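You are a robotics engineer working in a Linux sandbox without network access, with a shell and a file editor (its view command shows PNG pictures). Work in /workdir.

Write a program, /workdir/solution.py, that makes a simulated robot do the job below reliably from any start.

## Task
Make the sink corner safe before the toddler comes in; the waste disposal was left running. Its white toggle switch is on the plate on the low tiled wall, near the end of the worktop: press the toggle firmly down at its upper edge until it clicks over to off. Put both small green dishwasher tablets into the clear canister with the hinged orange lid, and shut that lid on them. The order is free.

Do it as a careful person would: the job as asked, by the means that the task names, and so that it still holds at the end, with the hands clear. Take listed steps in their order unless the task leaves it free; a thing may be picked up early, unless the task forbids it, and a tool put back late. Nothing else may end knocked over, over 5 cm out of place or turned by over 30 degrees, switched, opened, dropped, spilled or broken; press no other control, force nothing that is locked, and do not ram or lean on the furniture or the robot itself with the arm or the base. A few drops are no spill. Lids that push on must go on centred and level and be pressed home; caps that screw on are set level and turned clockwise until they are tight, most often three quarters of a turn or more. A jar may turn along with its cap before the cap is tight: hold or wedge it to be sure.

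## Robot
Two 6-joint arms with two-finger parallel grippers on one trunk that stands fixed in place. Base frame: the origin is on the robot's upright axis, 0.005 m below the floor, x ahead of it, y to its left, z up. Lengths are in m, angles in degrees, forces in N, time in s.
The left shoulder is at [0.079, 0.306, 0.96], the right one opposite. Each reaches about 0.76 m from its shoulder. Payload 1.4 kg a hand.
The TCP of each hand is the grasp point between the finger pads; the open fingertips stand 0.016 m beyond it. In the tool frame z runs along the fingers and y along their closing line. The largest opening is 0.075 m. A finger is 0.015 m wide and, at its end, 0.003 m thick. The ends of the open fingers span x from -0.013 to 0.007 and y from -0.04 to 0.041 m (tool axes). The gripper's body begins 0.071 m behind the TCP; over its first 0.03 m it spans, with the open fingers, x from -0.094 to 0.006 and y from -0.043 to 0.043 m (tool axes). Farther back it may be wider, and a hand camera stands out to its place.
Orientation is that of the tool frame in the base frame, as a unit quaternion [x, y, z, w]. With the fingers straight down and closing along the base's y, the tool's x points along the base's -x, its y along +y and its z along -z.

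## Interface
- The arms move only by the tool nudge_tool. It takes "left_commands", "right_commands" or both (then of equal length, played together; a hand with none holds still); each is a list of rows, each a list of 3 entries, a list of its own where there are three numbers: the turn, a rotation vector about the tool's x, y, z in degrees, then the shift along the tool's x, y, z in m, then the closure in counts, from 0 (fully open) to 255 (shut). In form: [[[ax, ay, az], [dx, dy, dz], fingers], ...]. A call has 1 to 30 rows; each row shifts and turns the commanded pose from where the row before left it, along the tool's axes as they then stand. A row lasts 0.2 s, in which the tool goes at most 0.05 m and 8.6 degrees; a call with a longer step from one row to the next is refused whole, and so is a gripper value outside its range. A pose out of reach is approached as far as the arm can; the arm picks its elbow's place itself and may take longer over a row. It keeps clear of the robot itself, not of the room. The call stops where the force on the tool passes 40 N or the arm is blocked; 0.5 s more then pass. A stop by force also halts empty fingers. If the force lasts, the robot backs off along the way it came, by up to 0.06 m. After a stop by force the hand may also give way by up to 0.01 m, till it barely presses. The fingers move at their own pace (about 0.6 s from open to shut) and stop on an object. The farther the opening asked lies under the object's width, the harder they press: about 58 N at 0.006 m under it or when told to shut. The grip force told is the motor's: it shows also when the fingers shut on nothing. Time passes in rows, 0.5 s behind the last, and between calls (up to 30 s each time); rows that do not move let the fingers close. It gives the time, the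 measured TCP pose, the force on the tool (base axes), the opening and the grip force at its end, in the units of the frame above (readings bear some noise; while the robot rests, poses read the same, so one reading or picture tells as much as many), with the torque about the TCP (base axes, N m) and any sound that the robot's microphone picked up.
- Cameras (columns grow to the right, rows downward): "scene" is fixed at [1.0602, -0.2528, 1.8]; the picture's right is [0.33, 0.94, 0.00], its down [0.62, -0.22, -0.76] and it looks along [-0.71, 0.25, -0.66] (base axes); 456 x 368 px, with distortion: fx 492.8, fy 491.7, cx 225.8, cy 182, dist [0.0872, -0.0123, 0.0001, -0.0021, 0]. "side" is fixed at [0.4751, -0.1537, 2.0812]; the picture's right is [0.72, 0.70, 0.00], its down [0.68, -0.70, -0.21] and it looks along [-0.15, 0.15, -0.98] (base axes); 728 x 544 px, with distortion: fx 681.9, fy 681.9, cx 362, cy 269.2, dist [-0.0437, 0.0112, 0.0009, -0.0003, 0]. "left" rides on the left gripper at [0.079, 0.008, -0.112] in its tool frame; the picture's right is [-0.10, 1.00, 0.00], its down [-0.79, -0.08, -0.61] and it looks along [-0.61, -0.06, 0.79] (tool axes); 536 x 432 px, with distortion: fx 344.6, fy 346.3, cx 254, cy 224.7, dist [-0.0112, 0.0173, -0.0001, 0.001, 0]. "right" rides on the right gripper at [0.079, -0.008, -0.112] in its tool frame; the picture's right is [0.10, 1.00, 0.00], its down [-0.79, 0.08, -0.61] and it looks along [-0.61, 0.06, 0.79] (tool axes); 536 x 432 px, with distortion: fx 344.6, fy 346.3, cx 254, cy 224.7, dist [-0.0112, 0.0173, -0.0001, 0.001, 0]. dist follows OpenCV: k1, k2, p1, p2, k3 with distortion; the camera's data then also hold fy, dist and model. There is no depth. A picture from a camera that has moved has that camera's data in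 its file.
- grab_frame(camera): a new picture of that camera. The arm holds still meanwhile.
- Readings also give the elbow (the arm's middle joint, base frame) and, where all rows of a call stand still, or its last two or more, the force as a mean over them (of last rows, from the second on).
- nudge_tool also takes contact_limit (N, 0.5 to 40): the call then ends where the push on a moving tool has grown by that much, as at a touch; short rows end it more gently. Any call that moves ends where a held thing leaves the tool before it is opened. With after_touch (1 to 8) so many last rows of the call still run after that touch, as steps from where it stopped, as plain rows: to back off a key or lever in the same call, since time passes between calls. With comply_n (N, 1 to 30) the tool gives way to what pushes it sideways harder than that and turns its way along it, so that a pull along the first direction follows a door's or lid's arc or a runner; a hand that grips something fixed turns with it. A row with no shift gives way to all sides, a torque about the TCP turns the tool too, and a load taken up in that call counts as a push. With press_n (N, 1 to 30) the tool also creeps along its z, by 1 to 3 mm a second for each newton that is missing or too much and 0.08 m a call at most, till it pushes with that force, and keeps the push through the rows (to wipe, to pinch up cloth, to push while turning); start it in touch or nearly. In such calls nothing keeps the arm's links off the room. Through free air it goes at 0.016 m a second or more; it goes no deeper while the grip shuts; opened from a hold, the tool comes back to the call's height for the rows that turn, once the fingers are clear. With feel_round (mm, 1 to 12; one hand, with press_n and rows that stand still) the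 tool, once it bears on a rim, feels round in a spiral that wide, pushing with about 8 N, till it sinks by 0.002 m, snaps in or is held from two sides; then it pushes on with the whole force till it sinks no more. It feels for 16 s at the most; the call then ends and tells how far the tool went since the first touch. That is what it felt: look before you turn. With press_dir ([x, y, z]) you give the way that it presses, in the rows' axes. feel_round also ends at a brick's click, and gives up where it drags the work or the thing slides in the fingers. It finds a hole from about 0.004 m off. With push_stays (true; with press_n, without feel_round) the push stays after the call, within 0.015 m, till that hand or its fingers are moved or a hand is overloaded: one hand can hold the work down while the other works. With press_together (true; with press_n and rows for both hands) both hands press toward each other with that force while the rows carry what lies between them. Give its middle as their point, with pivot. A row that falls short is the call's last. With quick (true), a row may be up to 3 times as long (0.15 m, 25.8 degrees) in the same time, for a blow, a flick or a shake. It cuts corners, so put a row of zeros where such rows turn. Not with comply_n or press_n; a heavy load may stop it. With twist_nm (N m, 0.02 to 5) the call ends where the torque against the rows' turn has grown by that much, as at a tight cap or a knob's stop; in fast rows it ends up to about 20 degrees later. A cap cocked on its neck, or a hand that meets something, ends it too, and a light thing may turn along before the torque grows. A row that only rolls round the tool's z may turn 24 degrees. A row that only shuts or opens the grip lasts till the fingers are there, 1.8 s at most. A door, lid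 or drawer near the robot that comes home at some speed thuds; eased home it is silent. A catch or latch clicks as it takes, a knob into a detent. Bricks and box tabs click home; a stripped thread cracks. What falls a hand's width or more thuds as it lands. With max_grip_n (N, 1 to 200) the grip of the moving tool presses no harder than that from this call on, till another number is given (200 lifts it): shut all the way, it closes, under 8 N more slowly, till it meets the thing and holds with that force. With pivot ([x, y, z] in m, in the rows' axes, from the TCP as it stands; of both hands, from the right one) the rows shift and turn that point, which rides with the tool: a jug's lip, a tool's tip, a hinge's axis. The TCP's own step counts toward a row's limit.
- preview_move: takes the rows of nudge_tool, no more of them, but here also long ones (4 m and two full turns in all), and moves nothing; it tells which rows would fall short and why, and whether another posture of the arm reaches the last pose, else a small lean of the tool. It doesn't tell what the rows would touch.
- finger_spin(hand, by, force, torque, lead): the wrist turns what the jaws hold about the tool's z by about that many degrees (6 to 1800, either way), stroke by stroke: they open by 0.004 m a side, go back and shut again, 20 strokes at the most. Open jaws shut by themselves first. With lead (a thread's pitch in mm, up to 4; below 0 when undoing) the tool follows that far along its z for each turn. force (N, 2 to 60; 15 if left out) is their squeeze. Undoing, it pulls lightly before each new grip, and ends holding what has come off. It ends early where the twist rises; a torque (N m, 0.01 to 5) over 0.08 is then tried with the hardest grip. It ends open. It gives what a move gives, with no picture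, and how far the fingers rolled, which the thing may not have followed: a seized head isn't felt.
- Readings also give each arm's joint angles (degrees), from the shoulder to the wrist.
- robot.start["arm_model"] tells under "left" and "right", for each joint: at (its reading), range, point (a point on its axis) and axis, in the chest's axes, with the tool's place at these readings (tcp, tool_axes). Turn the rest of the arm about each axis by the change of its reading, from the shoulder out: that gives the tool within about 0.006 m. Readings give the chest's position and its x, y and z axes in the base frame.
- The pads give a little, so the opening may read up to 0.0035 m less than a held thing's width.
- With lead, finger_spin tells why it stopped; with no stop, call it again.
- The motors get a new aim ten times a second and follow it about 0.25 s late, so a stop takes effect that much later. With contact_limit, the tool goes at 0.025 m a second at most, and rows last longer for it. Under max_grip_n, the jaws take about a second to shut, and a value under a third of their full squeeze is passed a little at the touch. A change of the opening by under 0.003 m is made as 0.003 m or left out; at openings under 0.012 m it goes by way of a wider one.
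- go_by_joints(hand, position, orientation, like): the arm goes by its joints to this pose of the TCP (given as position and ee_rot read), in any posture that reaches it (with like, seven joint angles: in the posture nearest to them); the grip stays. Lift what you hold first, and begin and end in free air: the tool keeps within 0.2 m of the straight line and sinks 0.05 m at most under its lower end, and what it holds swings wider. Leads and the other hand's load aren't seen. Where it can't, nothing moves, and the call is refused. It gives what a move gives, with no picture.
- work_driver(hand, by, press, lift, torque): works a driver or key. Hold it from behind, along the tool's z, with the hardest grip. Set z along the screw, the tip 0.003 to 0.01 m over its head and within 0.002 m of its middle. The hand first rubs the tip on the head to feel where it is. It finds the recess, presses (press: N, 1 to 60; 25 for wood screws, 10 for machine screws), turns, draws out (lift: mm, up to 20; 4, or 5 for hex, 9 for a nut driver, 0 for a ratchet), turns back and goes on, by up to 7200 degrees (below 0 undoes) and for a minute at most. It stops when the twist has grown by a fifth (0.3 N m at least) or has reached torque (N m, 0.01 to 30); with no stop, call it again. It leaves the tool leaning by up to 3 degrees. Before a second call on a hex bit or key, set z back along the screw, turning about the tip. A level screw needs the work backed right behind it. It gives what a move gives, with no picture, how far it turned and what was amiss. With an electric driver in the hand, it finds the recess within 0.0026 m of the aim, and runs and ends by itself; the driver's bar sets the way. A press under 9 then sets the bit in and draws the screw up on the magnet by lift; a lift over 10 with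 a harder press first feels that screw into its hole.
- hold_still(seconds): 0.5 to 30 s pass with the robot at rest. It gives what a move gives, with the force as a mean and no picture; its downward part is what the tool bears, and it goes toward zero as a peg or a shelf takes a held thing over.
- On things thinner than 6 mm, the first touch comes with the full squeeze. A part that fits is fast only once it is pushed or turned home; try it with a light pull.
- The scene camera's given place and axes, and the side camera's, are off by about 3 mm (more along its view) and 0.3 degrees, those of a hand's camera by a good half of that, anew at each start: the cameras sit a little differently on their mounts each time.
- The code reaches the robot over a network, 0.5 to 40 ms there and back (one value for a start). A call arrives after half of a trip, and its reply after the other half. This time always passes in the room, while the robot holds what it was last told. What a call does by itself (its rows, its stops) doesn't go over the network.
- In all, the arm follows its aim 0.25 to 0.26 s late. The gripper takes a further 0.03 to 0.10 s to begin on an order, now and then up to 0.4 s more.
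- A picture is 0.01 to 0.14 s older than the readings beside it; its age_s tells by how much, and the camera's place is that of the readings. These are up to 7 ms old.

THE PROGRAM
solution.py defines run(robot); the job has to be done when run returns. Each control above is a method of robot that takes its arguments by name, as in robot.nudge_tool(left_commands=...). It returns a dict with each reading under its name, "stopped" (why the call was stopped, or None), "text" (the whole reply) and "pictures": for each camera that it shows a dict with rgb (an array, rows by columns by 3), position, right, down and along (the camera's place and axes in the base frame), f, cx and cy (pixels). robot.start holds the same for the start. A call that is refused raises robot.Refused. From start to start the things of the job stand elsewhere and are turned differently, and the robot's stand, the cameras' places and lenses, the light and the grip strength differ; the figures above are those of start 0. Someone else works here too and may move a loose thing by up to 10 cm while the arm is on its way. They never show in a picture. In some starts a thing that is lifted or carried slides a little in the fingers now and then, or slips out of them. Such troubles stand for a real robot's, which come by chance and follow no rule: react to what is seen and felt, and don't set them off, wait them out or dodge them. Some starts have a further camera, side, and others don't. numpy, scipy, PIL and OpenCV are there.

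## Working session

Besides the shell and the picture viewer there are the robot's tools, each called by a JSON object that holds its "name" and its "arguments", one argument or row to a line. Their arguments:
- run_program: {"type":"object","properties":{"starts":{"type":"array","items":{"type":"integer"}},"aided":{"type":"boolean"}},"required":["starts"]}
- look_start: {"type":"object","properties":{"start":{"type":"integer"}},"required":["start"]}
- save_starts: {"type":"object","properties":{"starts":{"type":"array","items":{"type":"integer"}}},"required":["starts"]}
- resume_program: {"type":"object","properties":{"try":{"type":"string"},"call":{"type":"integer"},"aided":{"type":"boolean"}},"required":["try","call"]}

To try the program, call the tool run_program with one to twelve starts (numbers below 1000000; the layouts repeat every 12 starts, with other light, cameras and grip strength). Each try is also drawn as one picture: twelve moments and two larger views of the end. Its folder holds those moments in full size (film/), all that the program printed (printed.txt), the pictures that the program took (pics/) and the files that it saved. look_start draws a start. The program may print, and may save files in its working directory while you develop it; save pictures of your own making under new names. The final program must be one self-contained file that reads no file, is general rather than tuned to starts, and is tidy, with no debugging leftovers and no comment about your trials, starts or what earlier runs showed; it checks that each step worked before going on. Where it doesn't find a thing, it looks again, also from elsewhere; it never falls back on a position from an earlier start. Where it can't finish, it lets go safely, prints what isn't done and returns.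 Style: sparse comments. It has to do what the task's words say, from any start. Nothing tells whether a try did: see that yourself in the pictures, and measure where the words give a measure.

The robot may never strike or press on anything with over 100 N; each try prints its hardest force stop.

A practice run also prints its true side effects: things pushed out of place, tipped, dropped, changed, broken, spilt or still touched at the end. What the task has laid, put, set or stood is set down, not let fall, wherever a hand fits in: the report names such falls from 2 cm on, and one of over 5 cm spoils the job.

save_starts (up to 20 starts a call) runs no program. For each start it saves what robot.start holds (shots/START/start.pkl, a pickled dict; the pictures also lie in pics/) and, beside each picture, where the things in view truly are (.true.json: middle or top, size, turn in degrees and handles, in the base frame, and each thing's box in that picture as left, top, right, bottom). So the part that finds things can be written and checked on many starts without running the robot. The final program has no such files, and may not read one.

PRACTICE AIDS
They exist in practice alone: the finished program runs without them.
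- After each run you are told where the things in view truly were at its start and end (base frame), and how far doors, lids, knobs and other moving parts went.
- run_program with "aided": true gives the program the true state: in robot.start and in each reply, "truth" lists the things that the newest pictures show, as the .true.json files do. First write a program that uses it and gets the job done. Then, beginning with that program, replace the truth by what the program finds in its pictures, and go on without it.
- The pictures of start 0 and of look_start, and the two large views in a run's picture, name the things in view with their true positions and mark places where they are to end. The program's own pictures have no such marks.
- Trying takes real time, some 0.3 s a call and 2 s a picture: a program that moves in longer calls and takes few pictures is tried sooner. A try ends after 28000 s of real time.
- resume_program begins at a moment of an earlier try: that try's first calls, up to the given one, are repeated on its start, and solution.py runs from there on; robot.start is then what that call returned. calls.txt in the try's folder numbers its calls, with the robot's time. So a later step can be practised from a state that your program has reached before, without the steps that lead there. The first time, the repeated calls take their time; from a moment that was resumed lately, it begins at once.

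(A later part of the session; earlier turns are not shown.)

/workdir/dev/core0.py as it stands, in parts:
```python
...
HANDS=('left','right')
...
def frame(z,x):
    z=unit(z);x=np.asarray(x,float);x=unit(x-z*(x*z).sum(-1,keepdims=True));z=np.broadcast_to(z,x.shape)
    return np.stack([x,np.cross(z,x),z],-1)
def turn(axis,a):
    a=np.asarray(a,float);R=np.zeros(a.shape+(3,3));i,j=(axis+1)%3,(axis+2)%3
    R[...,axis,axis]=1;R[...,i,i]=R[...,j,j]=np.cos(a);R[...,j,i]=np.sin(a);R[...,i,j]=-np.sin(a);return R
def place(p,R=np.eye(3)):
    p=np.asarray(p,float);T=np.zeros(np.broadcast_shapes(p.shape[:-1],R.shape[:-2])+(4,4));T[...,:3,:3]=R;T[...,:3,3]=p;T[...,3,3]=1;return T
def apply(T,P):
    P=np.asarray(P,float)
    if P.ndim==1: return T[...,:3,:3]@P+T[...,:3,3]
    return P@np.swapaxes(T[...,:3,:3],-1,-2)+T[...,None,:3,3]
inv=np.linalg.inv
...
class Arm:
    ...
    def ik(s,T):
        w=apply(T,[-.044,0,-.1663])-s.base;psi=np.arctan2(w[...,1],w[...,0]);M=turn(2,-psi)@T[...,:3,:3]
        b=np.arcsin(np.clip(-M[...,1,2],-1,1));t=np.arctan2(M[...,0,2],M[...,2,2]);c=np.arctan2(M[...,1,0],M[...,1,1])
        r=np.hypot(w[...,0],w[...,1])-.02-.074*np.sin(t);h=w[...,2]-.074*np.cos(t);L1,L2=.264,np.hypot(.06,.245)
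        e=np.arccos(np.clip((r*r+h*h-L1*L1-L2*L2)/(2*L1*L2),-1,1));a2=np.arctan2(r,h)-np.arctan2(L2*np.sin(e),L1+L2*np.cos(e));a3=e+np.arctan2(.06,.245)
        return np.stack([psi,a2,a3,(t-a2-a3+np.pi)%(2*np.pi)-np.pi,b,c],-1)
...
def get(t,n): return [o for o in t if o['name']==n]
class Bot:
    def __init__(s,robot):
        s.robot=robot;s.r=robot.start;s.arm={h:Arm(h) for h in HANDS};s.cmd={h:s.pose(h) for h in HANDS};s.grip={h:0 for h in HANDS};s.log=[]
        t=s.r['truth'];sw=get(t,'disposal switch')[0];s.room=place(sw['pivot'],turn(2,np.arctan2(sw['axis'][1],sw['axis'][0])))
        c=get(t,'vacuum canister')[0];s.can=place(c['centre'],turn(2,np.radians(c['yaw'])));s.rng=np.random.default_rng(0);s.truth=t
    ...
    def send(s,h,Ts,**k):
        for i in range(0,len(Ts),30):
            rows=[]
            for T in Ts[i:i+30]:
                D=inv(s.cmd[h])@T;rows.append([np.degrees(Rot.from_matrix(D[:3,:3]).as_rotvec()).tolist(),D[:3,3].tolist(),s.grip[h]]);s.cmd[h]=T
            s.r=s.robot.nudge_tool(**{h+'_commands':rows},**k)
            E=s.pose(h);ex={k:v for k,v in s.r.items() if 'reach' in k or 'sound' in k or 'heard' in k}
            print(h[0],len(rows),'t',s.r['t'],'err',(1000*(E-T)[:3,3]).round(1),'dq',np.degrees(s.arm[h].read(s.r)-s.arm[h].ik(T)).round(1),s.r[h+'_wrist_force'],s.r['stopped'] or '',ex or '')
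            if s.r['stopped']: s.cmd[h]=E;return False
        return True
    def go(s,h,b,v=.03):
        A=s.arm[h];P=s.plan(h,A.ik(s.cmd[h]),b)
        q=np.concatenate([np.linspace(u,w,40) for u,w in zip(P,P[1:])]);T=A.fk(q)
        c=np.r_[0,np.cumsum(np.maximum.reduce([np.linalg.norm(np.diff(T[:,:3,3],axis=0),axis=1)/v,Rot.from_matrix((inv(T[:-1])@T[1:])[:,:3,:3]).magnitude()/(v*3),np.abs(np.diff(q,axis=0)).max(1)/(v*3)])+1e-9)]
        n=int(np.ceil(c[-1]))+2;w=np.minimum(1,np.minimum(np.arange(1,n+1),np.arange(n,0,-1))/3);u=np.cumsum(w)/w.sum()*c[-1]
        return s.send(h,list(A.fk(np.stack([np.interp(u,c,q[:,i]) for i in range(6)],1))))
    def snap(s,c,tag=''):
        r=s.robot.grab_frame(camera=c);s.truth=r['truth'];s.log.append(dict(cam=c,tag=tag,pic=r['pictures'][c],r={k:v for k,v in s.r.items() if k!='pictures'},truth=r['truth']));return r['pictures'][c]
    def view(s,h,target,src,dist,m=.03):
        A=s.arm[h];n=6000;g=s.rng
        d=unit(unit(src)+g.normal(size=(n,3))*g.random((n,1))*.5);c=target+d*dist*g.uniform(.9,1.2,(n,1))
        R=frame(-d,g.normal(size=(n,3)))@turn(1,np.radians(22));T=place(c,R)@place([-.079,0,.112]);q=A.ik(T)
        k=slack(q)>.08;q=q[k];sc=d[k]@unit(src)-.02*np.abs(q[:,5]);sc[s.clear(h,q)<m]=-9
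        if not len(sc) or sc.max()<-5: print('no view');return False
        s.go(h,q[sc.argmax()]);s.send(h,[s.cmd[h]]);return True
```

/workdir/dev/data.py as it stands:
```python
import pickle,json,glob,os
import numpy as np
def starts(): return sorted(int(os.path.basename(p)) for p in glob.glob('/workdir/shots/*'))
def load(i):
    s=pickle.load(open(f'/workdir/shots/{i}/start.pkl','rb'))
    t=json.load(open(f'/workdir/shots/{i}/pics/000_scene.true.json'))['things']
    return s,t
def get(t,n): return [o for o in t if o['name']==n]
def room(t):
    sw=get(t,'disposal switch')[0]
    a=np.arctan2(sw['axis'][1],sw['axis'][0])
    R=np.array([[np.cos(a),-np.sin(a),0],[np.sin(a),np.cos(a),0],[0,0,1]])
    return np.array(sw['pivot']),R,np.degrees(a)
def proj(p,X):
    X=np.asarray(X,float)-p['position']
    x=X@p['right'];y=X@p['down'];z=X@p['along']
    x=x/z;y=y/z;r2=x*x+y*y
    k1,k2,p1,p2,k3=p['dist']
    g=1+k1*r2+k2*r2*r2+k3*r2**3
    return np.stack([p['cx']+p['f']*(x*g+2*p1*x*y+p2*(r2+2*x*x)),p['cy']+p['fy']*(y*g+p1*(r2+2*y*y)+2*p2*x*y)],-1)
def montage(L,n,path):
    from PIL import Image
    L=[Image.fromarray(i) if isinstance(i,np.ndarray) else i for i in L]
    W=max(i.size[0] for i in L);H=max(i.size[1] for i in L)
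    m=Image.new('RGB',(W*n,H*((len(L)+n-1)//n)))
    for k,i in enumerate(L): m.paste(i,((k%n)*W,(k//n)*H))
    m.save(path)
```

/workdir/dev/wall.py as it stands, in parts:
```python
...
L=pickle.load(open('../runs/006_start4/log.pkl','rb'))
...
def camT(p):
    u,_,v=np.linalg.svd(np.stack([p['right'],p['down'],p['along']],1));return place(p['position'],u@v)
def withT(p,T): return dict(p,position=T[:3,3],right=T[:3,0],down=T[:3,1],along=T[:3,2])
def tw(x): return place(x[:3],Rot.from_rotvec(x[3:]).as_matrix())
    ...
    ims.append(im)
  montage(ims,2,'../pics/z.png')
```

View /workdir/pics/z.png

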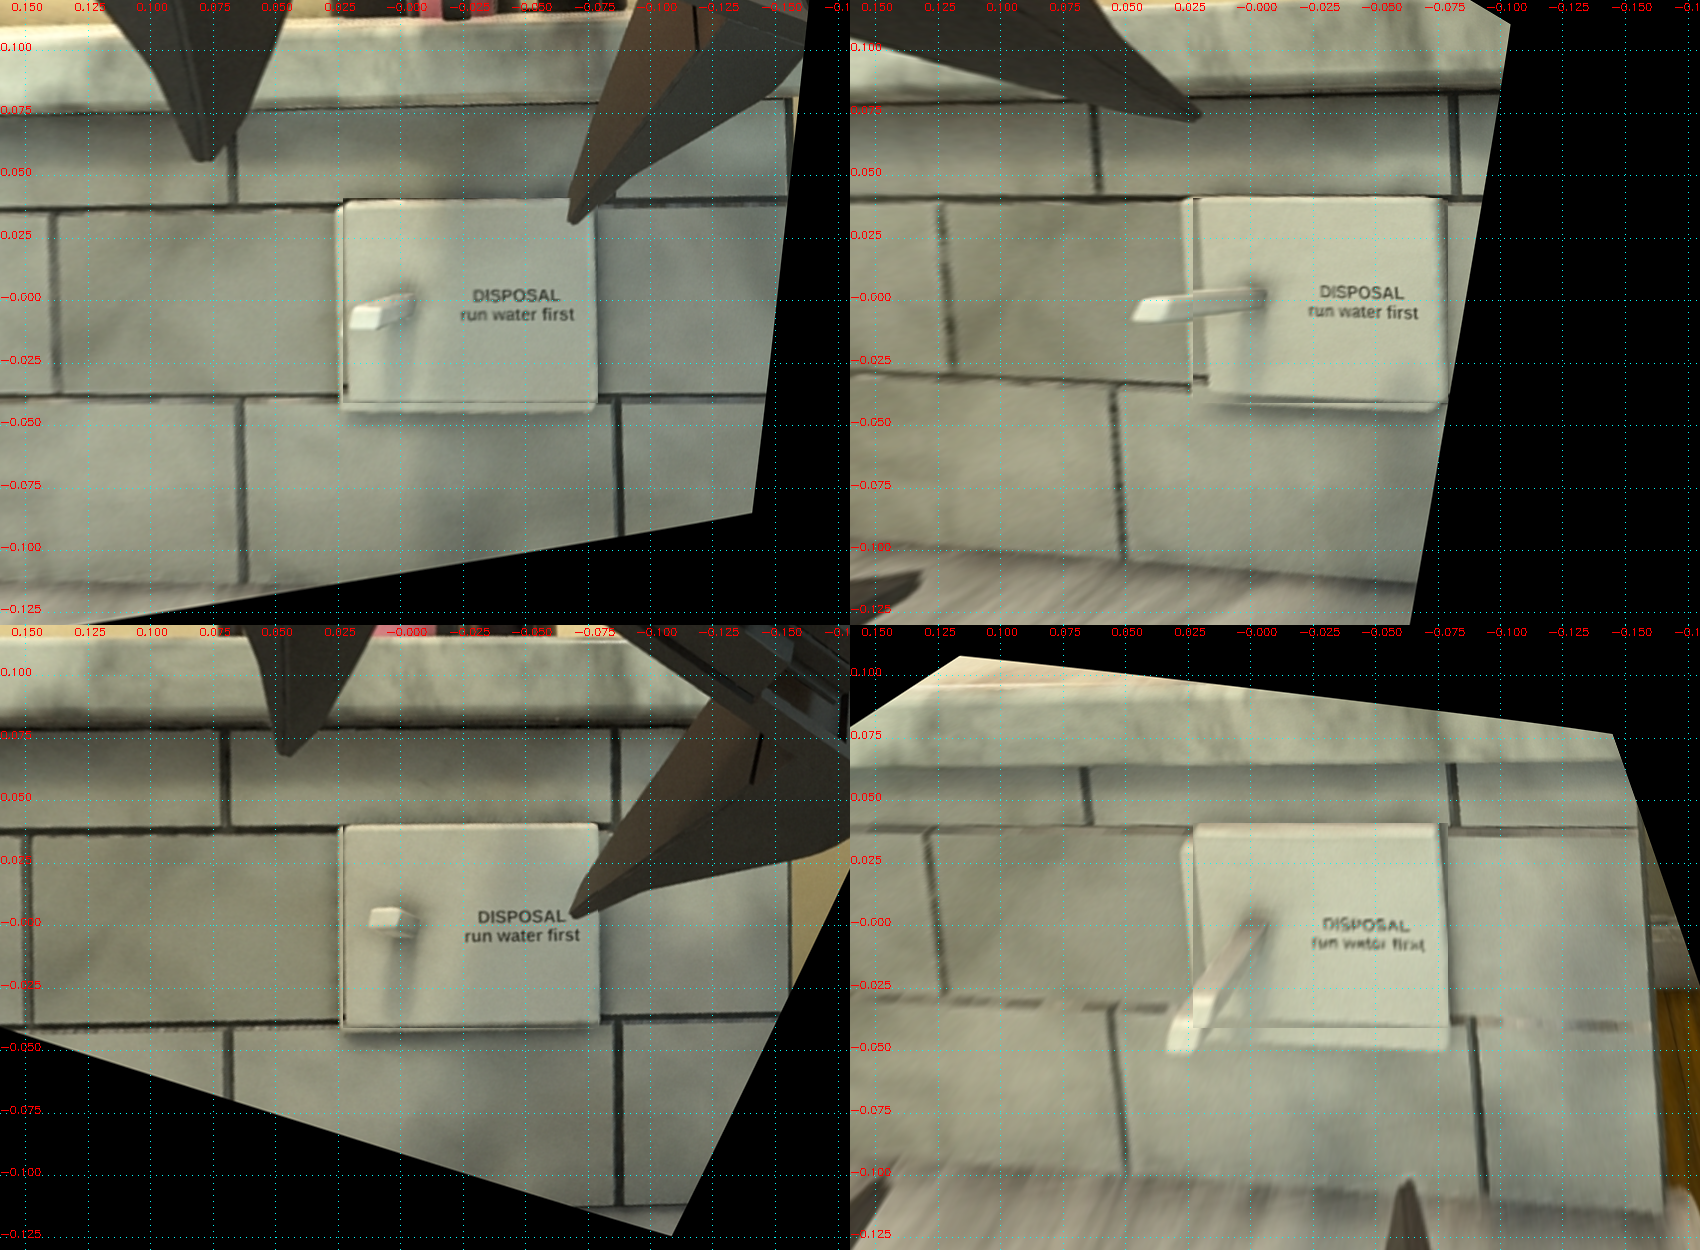

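```bash
cd /workdir/dev; cat > handshape.py <<'E'
from wall import *
ims=[]
for k,ax,off,tip,uv in [(4,0,.04,[0,.039,.016],(341,166)),(5,1,0,[0,.039,.016],None),(6,1,0,[0,0,.016],(1403-1072,214)),(9,1,-.08,None,None)]:
    l=L[k];p=l['pic'];r=l['r'];Tt=place(r['right_position'],Rot.from_quat(r['right_ee_rot']).as_matrix())
    T0=inv(Tt)@camT(p)
    if uv is not None:
        x=least_squares(lambda x:np.r_[(proj(withT(p,T0@tw(x)),np.array(tip))-uv).ravel(),x[:3]/.002,x[3:]/.05],np.zeros(6)).x
    T=T0@tw(x);print(T[:3,3])
    us=np.arange(-.3,.04,.0005);vs=np.arange(.12,-.12,-.0005)
    P=np.zeros((len(vs),len(us),3));P[...,2]=us;P[...,ax]=vs[:,None];P[...,1-ax]=off*(np.clip((us+.11)/.02,0,1))
    uv=proj(withT(p,T),P).astype(np.float32);im=cv2.remap((255*(p['rgb']/255)**.6).astype(np.uint8),uv[...,0],uv[...,1],cv2.INTER_CUBIC)
    for v in np.arange(-.3,.2,.02):
        a=int(round((v+.3)/.0005));b=int(round((.12-v)/.0005))
        if 0<=a<len(us): im[::6,a]=(0,255,255);cv2.putText(im,'%.2f'%v,(a-14,10),0,.35,(255,0,0))
        if 0<=b<len(vs): im[b,::6]=(0,255,255);cv2.putText(im,'%.2f'%v,(0,b),0,.35,(255,0,0))
    ims.append(im)
montage(ims,2,'../pics/z.png')
E
python3 handshape.py
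```

```text
[-0.0167  0.3931 -0.0807]
[ 0.3502 -0.0264 -0.0835]
[ 0.3497 -0.0298 -0.0826]
[-0.4373  0.0319 -0.0813]
```

View /workdir/pics/z.png

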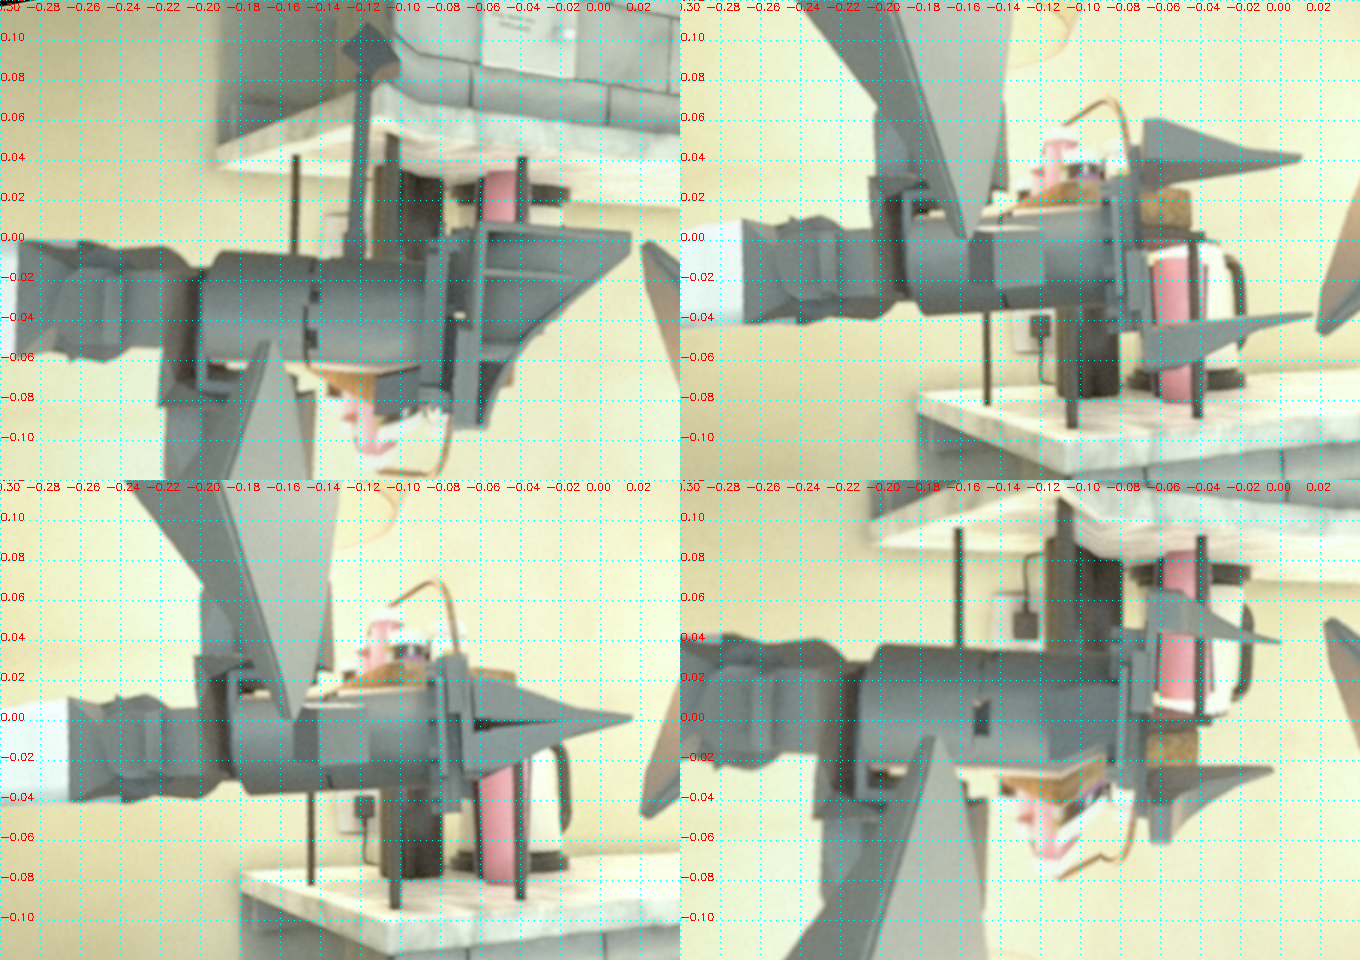

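```bash
cd /workdir; sed -i "s/            print(h\[0\],len(rows)/            if s.loud or s.r['stopped'] or ex: print(h[0],len(rows)/; s/s.log=\[\]/s.log=[];s.loud=False/" dev/core0.py; cat dev/core0.py > solution.py; cat >> solution.py <<'E'
KN=None
def state(b):
    t=b.r['truth'];c=get(t,'vacuum canister')[0]
    print('    lid',[x['now'] for x in get(t,'vacuum canister lid')],c['centre'],c['yaw'],c['tilt'],'sw',[x['now'] for x in get(t,'disposal switch')],{k:v for k,v in b.r.items() if k not in b.robot.start and 'allow' not in k})
def run(robot):
    b=Bot(robot);g=np.random.default_rng(1)
    try:
        home=np.radians([0,-35,125,30,0,0])
        b.go('left',home);b.go('right',home)
        for h in HANDS:
            for i in range(12):
                src=[g.uniform(-1,-.1),1,g.uniform(.2,1.)]
                if b.view(h,apply(b.room,[0,0,-.04]),b.room[:3,:3]@src,g.uniform(.2,.35) if h=='right' else g.uniform(.4,.55)): b.snap(h,'cal')
            b.go(h,home)
        h='right';A=b.arm[h];b.grip[h]=255
        lid=get(robot.start['truth'],'vacuum canister lid')[0];H=place(lid['pivot'],b.can[:3,:3])
        def pt(a,n,u=.115):
            a=np.radians(a);return apply(H,[.015,-u*np.cos(a)+n*np.sin(a),u*np.sin(a)+n*np.cos(a)])
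        def T(a,n):
            f=a/100;az=np.radians(50+35*f);pi=np.radians(45-20*f)
            return place(pt(a,n),frame([np.cos(az)*np.cos(pi),np.sin(az)*np.cos(pi),-np.sin(pi)],[-1,0,-.3]))@place([0,0,-.016])
        T0=T(100,.05);T1=place([0,-.06,.05])@T0
        print(np.degrees(A.ik(np.array([T1,T0,T(50,.016),T(0,.016)]))).round())
        b.go(h,A.ik(T1));b.loud=True;b.send(h,[place(np.array([0,-.06,.05])*k)@T0 for k in np.linspace(.9,0,10)]);state(b);b.snap(h,'lid')
        b.send(h,[T(100,n) for n in np.linspace(.045,.016,6)]);state(b)
        for a in range(100,0,-10):
            b.send(h,[T(x,.016) for x in np.linspace(a-2.5,a-10,4)]);state(b)
            if a in(80,40,10): b.snap(h,'lid');b.snap('scene','lid')
        for n in np.arange(.012,-.02,-.005):
            b.send(h,[T(0,n)]);state(b)
        b.send(h,[T(0,n) for n in np.linspace(-.01,.06,6)]);state(b);b.snap(h,'lid');b.snap('scene','lid')
    finally:
        pickle.dump(b.log,open('log.pkl','wb'))
E
cat > dev/dry.py <<'E'
import sys;sys.path.insert(0,'/workdir');sys.path.insert(0,'/workdir/dev')
from core0 import *
import data
s,t=data.load(4);A=Arm('right')
c=get(t,'vacuum canister')[0];H=place(get(t,'vacuum canister lid')[0]['pivot'],turn(2,np.radians(c['yaw'])))
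def pt(a,n,u=.115):
    a=np.radians(a);return apply(H,[.015,-u*np.cos(a)+n*np.sin(a),u*np.sin(a)+n*np.cos(a)])
def T(a,n):
    f=a/100;az=np.radians(50+35*f);pi=np.radians(45-20*f)
    return place(pt(a,n),frame([np.cos(az)*np.cos(pi),np.sin(az)*np.cos(pi),-np.sin(pi)],[-1,0,-.3]))@place([0,0,-.016])
T0=T(100,.05);T1=place([0,-.06,.05])@T0
print(np.degrees(A.ik(np.array([T1,T0,T(75,.016),T(50,.016),T(0,.016)]))).round())
E
python3 dev/dry.py
```

```text
[[  4.  56.  14.  93. -64.   2.]
 [  9.  60.  14.  78. -61.  14.]
 [ 12.  52.  14.  77. -51.  23.]
 [ 16.  24.  61.  53. -40.  28.]
 [ 26.   7.  96.  35. -17.  31.]]
```

```bash
cd /workdir; sed -i 's/az=np.radians(50+35\*f);pi=np.radians(45-20\*f)/az=np.radians(50+35*f);pi=np.radians(45-45*f)/; s/apply(H,\[.015,/apply(H,[.03,/; s/u=.115/u=.12/; s/\[0,-.06,.05\]/[-.01,-.07,0]/g; s/\[-1,0,-.3\]))@place/[-.3,0,-1]))@place/' dev/dry.py solution.py; python3 dev/dry.py
```

```text
[[ -1.  45.  55. -11. -86.  17.]
 [  6.  50.  47.  -7. -79.  17.]
 [ 10.  23.  73.  21. -64.  -8.]
 [ 15.  10.  84.  30. -47. -11.]
 [ 28.   4.  96.  37. -15.  -1.]]
```

{"name": "run_program", "arguments": {
  "starts": [4],
  "aided": true
}}

```text
start 4: the program ran to its end; ended at 154 s after 108 calls; force stops 0; side effects: none; picture: runs/007_start4/film.png
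truly, at the start (base frame, m): disposal switch middle [0.524, -0.352, 1.035], turned to 40.0 degrees (shut 0.0, open 40.0); dishwasher tablet middle [0.673, 0.091, 0.924], turned -138.0 degrees; vacuum canister middle [0.47, -0.026, 0.966], turned -90.0 degrees; dishwasher tablet middle [0.458, 0.11, 0.924], turned 164.0 degrees; vacuum canister lid middle [0.561, -0.027, 1.073], turned to 100.0 degrees (shut 0.0, open 100.0); dishwasher start button middle [0.486, 0.176, 0.792], slid to -0.0 (shut 0.0, open 0.002); drying mat middle [0.538, -0.049, 0.919], its own corners [[0.723, -0.165, 0.921], [0.727, 0.036, 0.921], [0.405, 0.065, 0.919], [0.349, -0.125, 0.907]], 95% lying open; vacuum canister release button middle [0.574, -0.064, 1.1], slid to -0.0 (shut 0.0, open 0.004); vacuum indicator peg middle [0.577, 0.008, 1.101], slid to -0.0 (shut 0.0, open 0.01); pacifier middle [0.688, -0.084, 0.941], turned 88.0 degrees; vacuum canister pump middle [0.632, -0.028, 1.045], slid to -0.0 (shut 0.0, open 0.03); bottle nipple middle [0.734, -0.278, 0.944], turned 86.0 degrees
truly, at the end (base frame, m): disposal switch middle [0.524, -0.352, 1.035], turned to 40.0 degrees (shut 0.0, open 40.0); dishwasher tablet middle [0.673, 0.091, 0.924], turned -138.0 degrees; vacuum canister middle [0.469, -0.026, 0.966], turned -91.0 degrees; dishwasher tablet middle [0.458, 0.11, 0.924], turned 164.0 degrees; vacuum canister lid middle [0.467, -0.027, 1.02], turned to -0.0 degrees (shut 0.0, open 100.0); vacuum canister release button middle [0.437, -0.063, 1.027], slid to -0.0 (shut 0.0, open 0.004); vacuum canister pump middle [0.481, -0.029, 1.095], slid to -0.0 (shut 0.0, open 0.03); vacuum indicator peg middle [0.438, 0.009, 1.031], slid to -0.0 (shut 0.0, open 0.01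); drying mat middle [0.538, -0.049, 0.919], its own corners [[0.723, -0.165, 0.921], [0.727, 0.036, 0.921], [0.404, 0.064, 0.919], [0.349, -0.126, 0.907]], 95% lying open; pacifier middle [0.688, -0.084, 0.941], turned 88.0 degrees; bottle nipple middle [0.734, -0.278, 0.944], turned 86.0 degrees
truly, parts that move: disposal switch turns from 0 (shut) to 40 (open) degrees: 40 at the start, 40 to 40 on the way, 40 at the end; vacuum canister lid turns from 0 (shut) to 100 (open) degrees: 100 at the start, -0 to 100 on the way, -0 at the end; dishwasher start button slides from 0 (shut) to 2 (open) mm: -0 at the start, -0 to -0 on the way, -0 at the end; vacuum canister release button slides from 0 (shut) to 4 (open) mm: -0 at the start, -0 to -0 on the way, -0 at the end; vacuum indicator peg slides from 0 (shut) to 10 (open) mm: -0 at the start, -0 to -0 on the way, -0 at the end; vacuum canister pump slides from 0 (shut) to 30 (open) mm: -0 at the start, -0 to -0 on the way, -0 at the end
 err [ 4.  -0.8 -3.7] dq [-0.2  1.1 -0.9  0.3 -0.2 -0.1] [0.0, -0.9, -0.6]  
    lid [72.8] [0.47, -0.026, 0.966] -90.0 2 sw [40.0] {}
r 4 t 137.2 err [ 4.7 -0.8 -2.5] dq [-0.3  1.  -0.9 -0.2 -0.4 -0. ] [8.7, 1.2, 2.8]  
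    lid [64.9] [0.47, -0.026, 0.966] -90.0 2 sw [40.0] {}
r 4 t 138.7 err [ 4.8 -0.3 -3.1] dq [-0.3  1.3 -0.7 -0.2 -0.7  0.2] [9.0, 1.8, 2.4]  {'heard': 'thud'}
    lid [-0.0] [0.469, -0.026, 0.966] -91.0 1 sw [40.0] {'heard': 'thud'}
r 4 t 140.0 err [ 2.9  0.6 -2.7] dq [-0.1  0.8 -0.3 -0.1 -0.2 -0.2] [6.2, -0.9, 2.6]  
    lid [-0.0] [0.469, -0.026, 0.966] -91.0 2 sw [40.0] {}
r 4 t 141.3 err [ 3.5 -0.4 -1.9] dq [-0.3  0.8 -0.5 -0.1 -0.3 -0.3] [4.6, -1.0, 2.3]  
    lid [-0.0] [0.469, -0.026, 0.966] -91.0 2 sw [40.0] {}
r 4 t 142.7 err [ 4.7 -0.6 -1. ] dq [-0.4  1.1 -1.1  0.4 -0.5 -0.5] [5.8, 0.5, 3.3]  
    lid [-0.0] [0.469, -0.026, 0.966] -91.0 2 sw [40.0] {}
r 4 t 144.0 err [ 2.6 -0.8 -2.4] dq [-0.3  0.7 -0.5  0.3 -0.2 -0.2] [2.1, -0.5, -1.1]  
    lid [-0.0] [0.469, -0.026, 0.966] -91.0 2 sw [40.0] {}
r 4 t 145.4 err [ 2.1 -0.7  1.1] dq [-0.3  0.5 -0.8  0.5 -0.4 -0.5] [-2.1, -1.2, -1.5]  
    lid [-0.0] [0.469, -0.026, 0.966] -91.0 2 sw [40.0] {}
r 4 t 146.7 err [ 2.4 -0.3  5.3] dq [-0.4 -0.1 -0.7  0.1 -0.4 -0.4] [0.5, -0.5, 0.9]  
    lid [-0.0] [0.469, -0.026, 0.966] -91.0 2 sw [40.0] {}
r 1 t 147.5 err [ 1.  -1.2  5.2] dq [-0.4 -0.1 -0.9  0.9 -0.5 -0.4] [-0.2, -0.5, 1.5]  
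    lid [-0.0] [0.469, -0.026, 0.966] -91.0 2 sw [40.0] {}
r 1 t 148.2 err [ 1.9 -0.3  6.9] dq [-0.3 -0.  -1.2  0.7 -0.4 -0.3] [1.0, -1.2, 2.0]  
    lid [-0.0] [0.469, -0.026, 0.966] -91.0 1 sw [40.0] {}
r 1 t 149.0 err [ 5.3  1.9 10.7] dq [-0.3 -0.  -1.6 -0.1 -0.4 -0.3] [3.2, 0.2, 3.0]  
    lid [-0.0] [0.469, -0.026, 0.966] -91.0 2 sw [40.0] {}
r 1 t 149.7 err [ 9.4  4.5 14.8] dq [-0.2 -0.  -1.7 -1.3 -0.4 -0.2] [4.8, 0.4, 4.8]  
    lid [-0.0] [0.469, -0.026, 0.965] -91.0 2 sw [40.0] {}
r 1 t 150.4 err [12.8  5.9 19.3] dq [-0.3 -0.1 -2.1 -2.  -0.4 -0.2] [4.3, 2.3, 5.3]  
    lid [-0.0] [0.469, -0.026, 0.965] -91.0 2 sw [40.0] {}
r 1 t 151.2 err [14.8  7.3 24. ] dq [-0.3 -0.4 -2.1 -2.7 -0.4 -0.2] [2.6, 1.3, 6.3]  
    lid [-0.0] [0.469, -0.026, 0.965] -91.0 2 sw [40.0] {}
r 1 t 151.9 err [17.6  8.8 28.1] dq [-0.3 -0.6 -2.2 -3.6 -0.4 -0.1] [4.2, 1.7, 7.1]  
    lid [-0.0] [0.469, -0.026, 0.965] -91.0 2 sw [40.0] {}
r 6 t 153.6 err [-0.  -0.5  0.3] dq [-0.3  0.1 -0.1  0.3 -0.4 -0.1] [-3.5, -2.0, -3.7]  
    lid [-0.0] [0.469, -0.026, 0.966] -91.0 1 sw [40.0] {}
```

```bash
cd /workdir; grep -A1 "^r " runs/007_start4/printed.txt | head -10 | cut -c1-150; cat > src/a_head.py <<'E'
"""Switches the waste disposal off, puts both dishwasher tablets into the canister and shuts its lid.

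Poses are 4 x 4 matrices, lengths metres, angles radians. Known shapes are fitted to the
pictures, and every approach is corrected by the hand's own camera.
"""
import cv2
import numpy as np
from numpy.linalg import inv, norm
from scipy.spatial.transform import Rotation

DEG = np.pi / 180
X, Y, Z = np.eye(3)
RNG = np.random.default_rng(0)


class Trouble(Exception):
    """A step did not work out."""


# ---------------------------------------------------------------- geometry

def unit(v):
    v = np.asarray(v, float)
    return v / (norm(v, axis=-1, keepdims=True) + 1e-12)


def pose(position=(0, 0, 0), rotation=np.eye(3)):
    position = np.asarray(position, float)
    T = np.zeros(np.broadcast_shapes(position.shape[:-1], rotation.shape[:-2]) + (4, 4))
    T[..., :3, :3], T[..., :3, 3], T[..., 3, 3] = rotation, position, 1
    return T


def shift(x, y, z):
    return pose(np.stack(np.broadcast_arrays(x, y, z), -1))


def turn(axis, angle=1.0):
    vector = np.asarray(angle, float)[..., None] * axis
    matrix = Rotation.from_rotvec(vector.reshape(-1, 3)).as_matrix()
    return pose(rotation=matrix.reshape(vector.shape + (3,)))


def turn_of(T):
    return Rotation.from_matrix(T[..., :3, :3].reshape(-1, 3, 3)).as_rotvec().reshape(T.shape[:-2] + (3,))


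def upright(state):
    return pose(state[..., :3]) @ turn(Z, state[..., 3])


def axes(z, x):
    z = unit(z)
    x = unit(x - z * np.sum(x * z, -1, keepdims=True))
    z = np.broadcast_to(z, x.shape)
    return np.stack([x, np.cross(z, x), z], -1)


def at(T):
    return T[..., :3, 3]


def apply(T, points):
    points = np.asarray(points, float)
    if points.ndim == 1:
        return T[..., :3, :3] @ points + at(T)
    return points @ np.swapaxes(T[..., :3, :3], -1, -2) + at(T)[..., None, :]


def wrap(angle, period=2 * np.pi):
    return (angle + period / 2) % period - period / 2
E
cat > dev/vis0.py <<'E'
import sys;sys.path.insert(0,'/workdir/src');sys.path.insert(0,'/workdir/dev')
from a_head import *
np.set_printoptions(precision=4,suppress=True,linewidth=200)
FINGER=np.array([[.005,0,.017],[-.007,0,.017],[.005,.004,.017],[.007,0,-.075],[.007,.024,-.058],[.007,.024,-.075],[-.075,0,-.056],[-.094,0,-.075],[-.094,.024,-.075]])
class View:
    def __init__(self,picture,tool=None,width=0):
        rgb=np.ascontiguousarray(picture['rgb']);f=picture['f']
        self.K=np.array([[f,0,picture['cx']],[0,picture.get('fy',f),picture['cy']],[0,0,1]])
        dist=np.asarray(picture.get('dist',np.zeros(5)),float)
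        self.rgb=cv2.undistort(rgb,self.K,dist).astype(np.float32)
        valid=cv2.undistort(np.full(rgb.shape[:2],255,np.uint8),self.K,dist)
        self.pose=pose(picture['position'],axes(picture['along'],np.array(picture['right'])))
        self.tool=tool
        if tool is not None:
            for side in(-1,1):
                uv=self.pixels(apply(inv(self.pose)@tool,(FINGER+[0,width/2,0])*[1,side,1]))
                cv2.fillConvexPoly(valid,cv2.convexHull(uv.astype(np.int32)),0)
            uv=self.pixels(apply(inv(self.pose)@tool,[[.003,y,z] for y in(-.045,.045) for z in(-.062,-.1)]))
            cv2.fillConvexPoly(valid,cv2.convexHull(uv.astype(np.int32)),0)
        self.valid=cv2.erode(valid,np.ones((9,9),np.uint8),borderValue=0)>250
        self.maps={}
    def pixels(self,P):
        uv=P[...,:2]/np.maximum(P[...,2:],1e-3)
        return np.clip(uv*self.K.diagonal()[:2]+self.K[:2,2],-9999,9999)
    def channel(self,name):
        return np.log(self.rgb.mean(2)+25)
    def field(self,name,blur):
        if (name,blur) not in self.maps:
            im=cv2.GaussianBlur(self.channel(name),(0,0),blur)
            gy,gx=np.gradient(im*blur);hxy,hxx=np.gradient(gx*blur);hyy=np.gradient(gy*blur,axis=0)
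            self.maps[name,blur]=(np.dstack([gx,gy,hxx,hxy,hyy])*self.valid[...,None]).astype(np.float32)
        return self.maps[name,blur]
def sample(im,uv):
    uv=uv.astype(np.float32).reshape((-1,)+uv.shape[-2:]) if uv.ndim!=3 else uv.astype(np.float32)
    return np.concatenate([cv2.remap(im,uv[i:i+30000],None,cv2.INTER_LINEAR) for i in range(0,len(uv),30000)])
PAR=dict(end=-.163,front=.546,top=-.1155,bar=.109,barf=.006,bare=-.163,wy=-.007,py=-.002,px0=-.078,px1=.022,pz0=-.04,pz1=.04,j0=-.038,j1=.038,v0=-.085,v1=.068,v2=.144,v3=.22,we=-.154,bl=.079)
def lines(p):
    class P: pass
    P.__dict__;g=type('g',(),p)
    L=[([g.end,0,g.top],[g.end,g.front,g.top],X,Z),([g.end,g.front,g.top],[.7,g.front,g.top],-Y,Z),([g.bare,-.4,g.bar],[g.bare,g.barf,g.bar],X,Z),([g.bare,g.barf,g.bar],[.4,g.barf,g.bar],Z-Y,Y),
     ([g.px0,g.py,g.pz0],[g.px1,g.py,g.pz0],Z,Y),([g.px0,g.wy,g.pz1],[g.px1,g.wy,g.pz1],-Z,Y),([g.px0,g.py,g.pz0],[g.px0,g.py,g.pz1],X,Y),([g.px1,g.py,g.pz0],[g.px1,g.py,g.pz1],-X,Y),
     ([g.we,g.wy,-.11],[g.we,g.wy,.07],X,Y)]
    for z in(g.j0,g.j1): L+=[([-.15,g.wy,z],[-.085,g.wy,z],0*X,Y),([.03,g.wy,z],[.25,g.wy,z],0*X,Y)]
    for x in(g.v0,g.v1,g.v3): L+=[([x,g.wy,-.112],[x,g.wy,-.042],0*X,Y),([x,g.wy,.042],[x,g.wy,.07],0*X,Y)]
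    L+=[([g.v2,g.wy,-.035],[g.v2,g.wy,.035],0*X,Y)]
    return L
COUNT=[max(3,int(norm(np.subtract(b,a))/(.016 if k<4 else .009))) for k,(a,b,_,_) in enumerate(lines(PAR))]
def model(p):
    out=[]
    for k,((a,b,i,f),n) in enumerate(zip(lines(p),COUNT)):
        for P in np.linspace(a,b,2*n+1)[1::2]: out.append(np.r_[P,unit(np.subtract(b,a)),i,f,k])
    return np.array(out)
def trace(view,T,M):
    uv=view.pixels(apply(T,M[:,:3]));t=unit(view.pixels(apply(T,M[:,:3]+1e-3*M[:,3:6]))-uv)
    n=t[...,::-1]*[1,-1];s=((view.pixels(apply(T,M[:,:3]+1e-3*M[:,6:9]))-uv)*n).sum(-1,keepdims=True)
    return uv,np.where(s<0,-n,n)
def respond(F,n,ridge):
    nx,ny=n[...,0],n[...,1]
    return np.where(ridge,1.5*(F[...,2]*nx*nx+2*F[...,3]*nx*ny+F[...,4]*ny*ny),F[...,0]*nx+F[...,1]*ny),np.where(ridge,1.5*np.sqrt(F[...,2]**2+2*F[...,3]**2+F[...,4]**2),np.hypot(F[...,0],F[...,1]))
def facing(T,M):
    return np.clip((unit(at(inv(T))[...,None,:]-M[:,:3])*M[:,9:12]).sum(-1)*4,0,1)
def score(view,T,M,blur):
    uv,n=trace(view,T,M);a,m=respond(sample(view.field('grey',blur),uv),n,~M[:,6:9].any(1))
    r=a/(m+.012)
    return (r*np.abs(a)/(m+1e-6)*facing(T,M)).sum(-1)
def match(view,T,M,reach):
    uv,n=trace(view,T,M);d=np.linspace(-2.5,2.5,31)[:,None]*reach
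    a,m=respond(sample(view.field('grey',1.),uv+d[...,None]*n),n,~M[:,6:9].any(1))
    peak=(a>=np.roll(a,1,0))&(a>np.roll(a,-1,0))&(a>0);peak[[0,-1]]=False
    w=peak*(a/(m+.012))**2*np.exp(-.5*(d/reach)**2);k=w.argmax(0);i=np.arange(len(k))
    l,c,r=a[k-1,i],a[k,i],a[k+1,i]
    off=d[k,0]+(d[1]-d[0])*np.clip(.5*(r-l)/np.maximum(2*c-l-r,1e-9),-.5,.5)
    return uv+off[:,None]*n,n,w[k,i]*facing(T,M)
def polish(views,place,x,x0,sd,M,reaches=(5,3,2,1.5,1,1)):
    for reach in reaches:
        S=x+np.r_[np.zeros((1,len(x))),np.eye(len(x))*1e-5];H=np.diag(1/sd**2);g=(x0-x)/sd**2;tot=0
        for v in views:
            T=place(v,S);uv,n,w=match(v,T[0],M,reach);e=((v.pixels(apply(T,M[:,:3]))-uv)*n).sum(-1);J=(e[1:]-e[0])/1e-5
            tot+=w.sum();w=w/(2*reach)**2;H=H+(J*w)@J.T;g=g-(J*w)@e[0]
        x=x+np.linalg.solve(H,g)
    return x,tot,H
def handfit(v,W,M):
    sd=np.array([.008,.008,.008,.045,.045,.045]);C=inv(v.pose)@v.tool;O=inv(v.tool)@W
    place=lambda v,S:C@inv(pose(S[...,:3])@turn(S[...,3:]))@O
    S=RNG.normal(size=(3000,6))*sd
    for blur,j in((4,.3),(3,.15),(2,0)):
        S=S[np.argsort(-score(v,place(v,S),M,blur))[:40]]
        if j:S=np.repeat(S,30,0)+RNG.normal(size=(1200,6))*sd*j
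    x,tot,H=max((polish([v],place,s,0*sd,sd,M) for s in S[:8]),key=lambda r:r[1])
    return x,tot,H,place(v,x)
def toolof(r,h): return pose(r[h+'_position'],Rotation.from_quat(r[h+'_ee_rot']).as_matrix())
E
cat > dev/t_room.py <<'E'
from vis0 import *
import data,time,pickle
M=model(PAR);out=[]
for i in data.starts():
  s,t=data.load(i);o,R,a=data.room(t)
  for c in('scene','side'):
    t0=time.time();v=View(s['pictures'][c]);place=lambda v,S:inv(v.pose)@upright(S)
    x0=np.r_[o,np.radians(a)]
    x,tot,H=polish([v],place,x0,x0,np.array([.1,.1,.01,.1]),M)
    out.append(np.r_[(x-x0)[:3]*1000,np.degrees(x-x0)[3],tot])
out=np.array(out);print(out.mean(0),out.std(0),np.abs(out).max(0),out[:,4].min())
ims=[]
for run in('006_start4','007_start4'):
 for l in pickle.load(open(f'../runs/{run}/log.pkl','rb')):
  if l['tag'] in('cal','switch'):
    sw=data.get(l['truth'],'disposal switch')[0];W=upright(np.r_[sw['pivot'],np.arctan2(sw['axis'][1],sw['axis'][0])])
    h=l['cam'];v=View(l['pic'],toolof(l['r'],h),l['r'][h+'_width']);t0=time.time();x,tot,H,T=handfit(v,W,M)
    print(h,(x[:3]*1000).round(1),np.degrees(x[3:]).round(1),round(tot),round(time.time()-t0,1))
    im=(v.rgb*(.6+.4*v.valid[...,None])).astype(np.uint8)
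    for p in trace(v,T,M)[0]: cv2.circle(im,tuple(p.round().astype(int)),1,(255,0,0),-1)
    ims.append(im)
data.montage(ims[1::5],3,'../pics/z.png')
E
cd dev; python3 t_room.py
```

```text
r 10 t 131.5 err [-1.4 -2.5  2.9] dq [-0.2 -0.2 -0.6  1.2 -0.5 -0.5] [-10.0, -2.2, -2.5]  
    lid [100.0] [0.47, -0.026, 0.966] -90.0 2 sw [40.0] {}
r 6 t 133.3 err [ 4.8 -4.  -7.7] dq [-0.4  1.1 -0.7  1.5  0.1 -0.6] [9.8, -0.3, 1.5]  
    lid [93.6] [0.47, -0.026, 0.966] -91.0 2 sw [40.0] {}
r 4 t 134.6 err [ 5.2 -1.8 -6.4] dq [-0.3  1.4 -1.   0.4 -0.2 -0.6] [7.2, 0.3, 1.5]  
    lid [83.1] [0.47, -0.026, 0.966] -91.0 2 sw [40.0] {}
r 4 t 135.9 err [ 4.  -0.8 -3.7] dq [-0.2  1.1 -0.9  0.3 -0.2 -0.1] [0.0, -0.9, -0.6]  
    lid [72.8] [0.47, -0.026, 0.966] -90.0 2 sw [40.0] {}
r 4 t 137.2 err [ 4.7 -0.8 -2.5] dq [-0.3  1.  -0.9 -0.2 -0.4 -0. ] [8.7, 1.2, 2.8]  
    lid [64.9] [0.47, -0.026, 0.966] -90.0 2 sw [40.0] {}
[ -0.1652   1.8183  -2.0139   0.124  111.1478] [ 4.399   4.1001  6.0462  0.3108 27.3732] [ 16.092   16.8154  13.6426   0.91   169.4763] 52.151810748965126
right [ -2.3  -3.7 -10. ] [-2.2 -1.2  0. ] 103 0.5
right [  1.1  -3.7 -10.2] [ 0.3 -0.5  1.1] 83 0.4
right [ -4.4  -2.2 -12.2] [-1.5 -0.4  0.7] 90 0.4
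right [  0.5   3.  -10. ] [ 1.2 -0.1  0.7] 79 0.4
left [  8.1 -19.9   9.5] [4.4 1.4 0.9] 98 0.4
left [10.5  8.5 -2.1] [ 2.9  5.1 -1.7] 88 0.5
left [11.7 -2.1 -3.7] [ 2.   5.9 -2.2] 111 0.4
left [12.3  6.   4.5] [-1.7  4.8  1.4] 93 0.4
left [11.9 -2.7  2.9] [2.2 4.3 2. ] 115 0.4
left [8.7 3.6 0.2] [-2.1  4.7 -2.7] 107 0.4
left [ 9.3  8.3 -0. ] [-1.7  5.5 -0.2] 97 0.4
left [ 4.1  5.5 -1.4] [-1.6  5.7 -0.1] 99 0.4
left [  4.3 -15.3   2.1] [ 6.4  0.6 -0.5] 83 0.4
left [ 2.9  5.4 -3.1] [-1.9  5.8 -0.8] 105 0.4
left [ 5.7  3.5 -0.8] [-1.9  3.7 -3.8] 119 0.5
left [ 5.9 -7.2  2.2] [ 5.4  3.5 -0.3] 120 0.4
right [-0.2 -2.1 -8.9] [ 0.1 -1.4  0.8] 87 0.4
right [ -2.5  -0.4 -12.1] [-1.3 -1.4  0.4] 94 0.4
right [ -3.5  -1.5 -10.9] [-1.6 -0.6  0.8] 115 0.4
right [ -2.1  -1.5 -11.3] [-2.  -0.7  0.3] 107 0.5
right [-0.4 -2.8 -8.9] [-1.9 -1.9 -0.2] 87 0.4
right [ -3.2  -2.1 -10.7] [-1.7 -0.4  0.8] 119 0.4
right [ 0.2 -1.3 -9. ] [-0.6 -1.9  0.8] 111 0.4
right [ -1.7   4.6 -13. ] [1.  0.6 1.7] 54 0.4
right [ 0.3 -2.6 -9.6] [-1.2 -1.8  0.7] 99 0.5
right [ -2.2  -2.1 -10. ] [-1.9 -0.3 -0. ] 101 0.4
right [ -2.8  -1.5 -10.6] [-1.1 -1.2  0.8] 90 0.4
right [ -2.7  -1.5 -11.5] [-1.7 -0.3  0.5] 104 0.4
```

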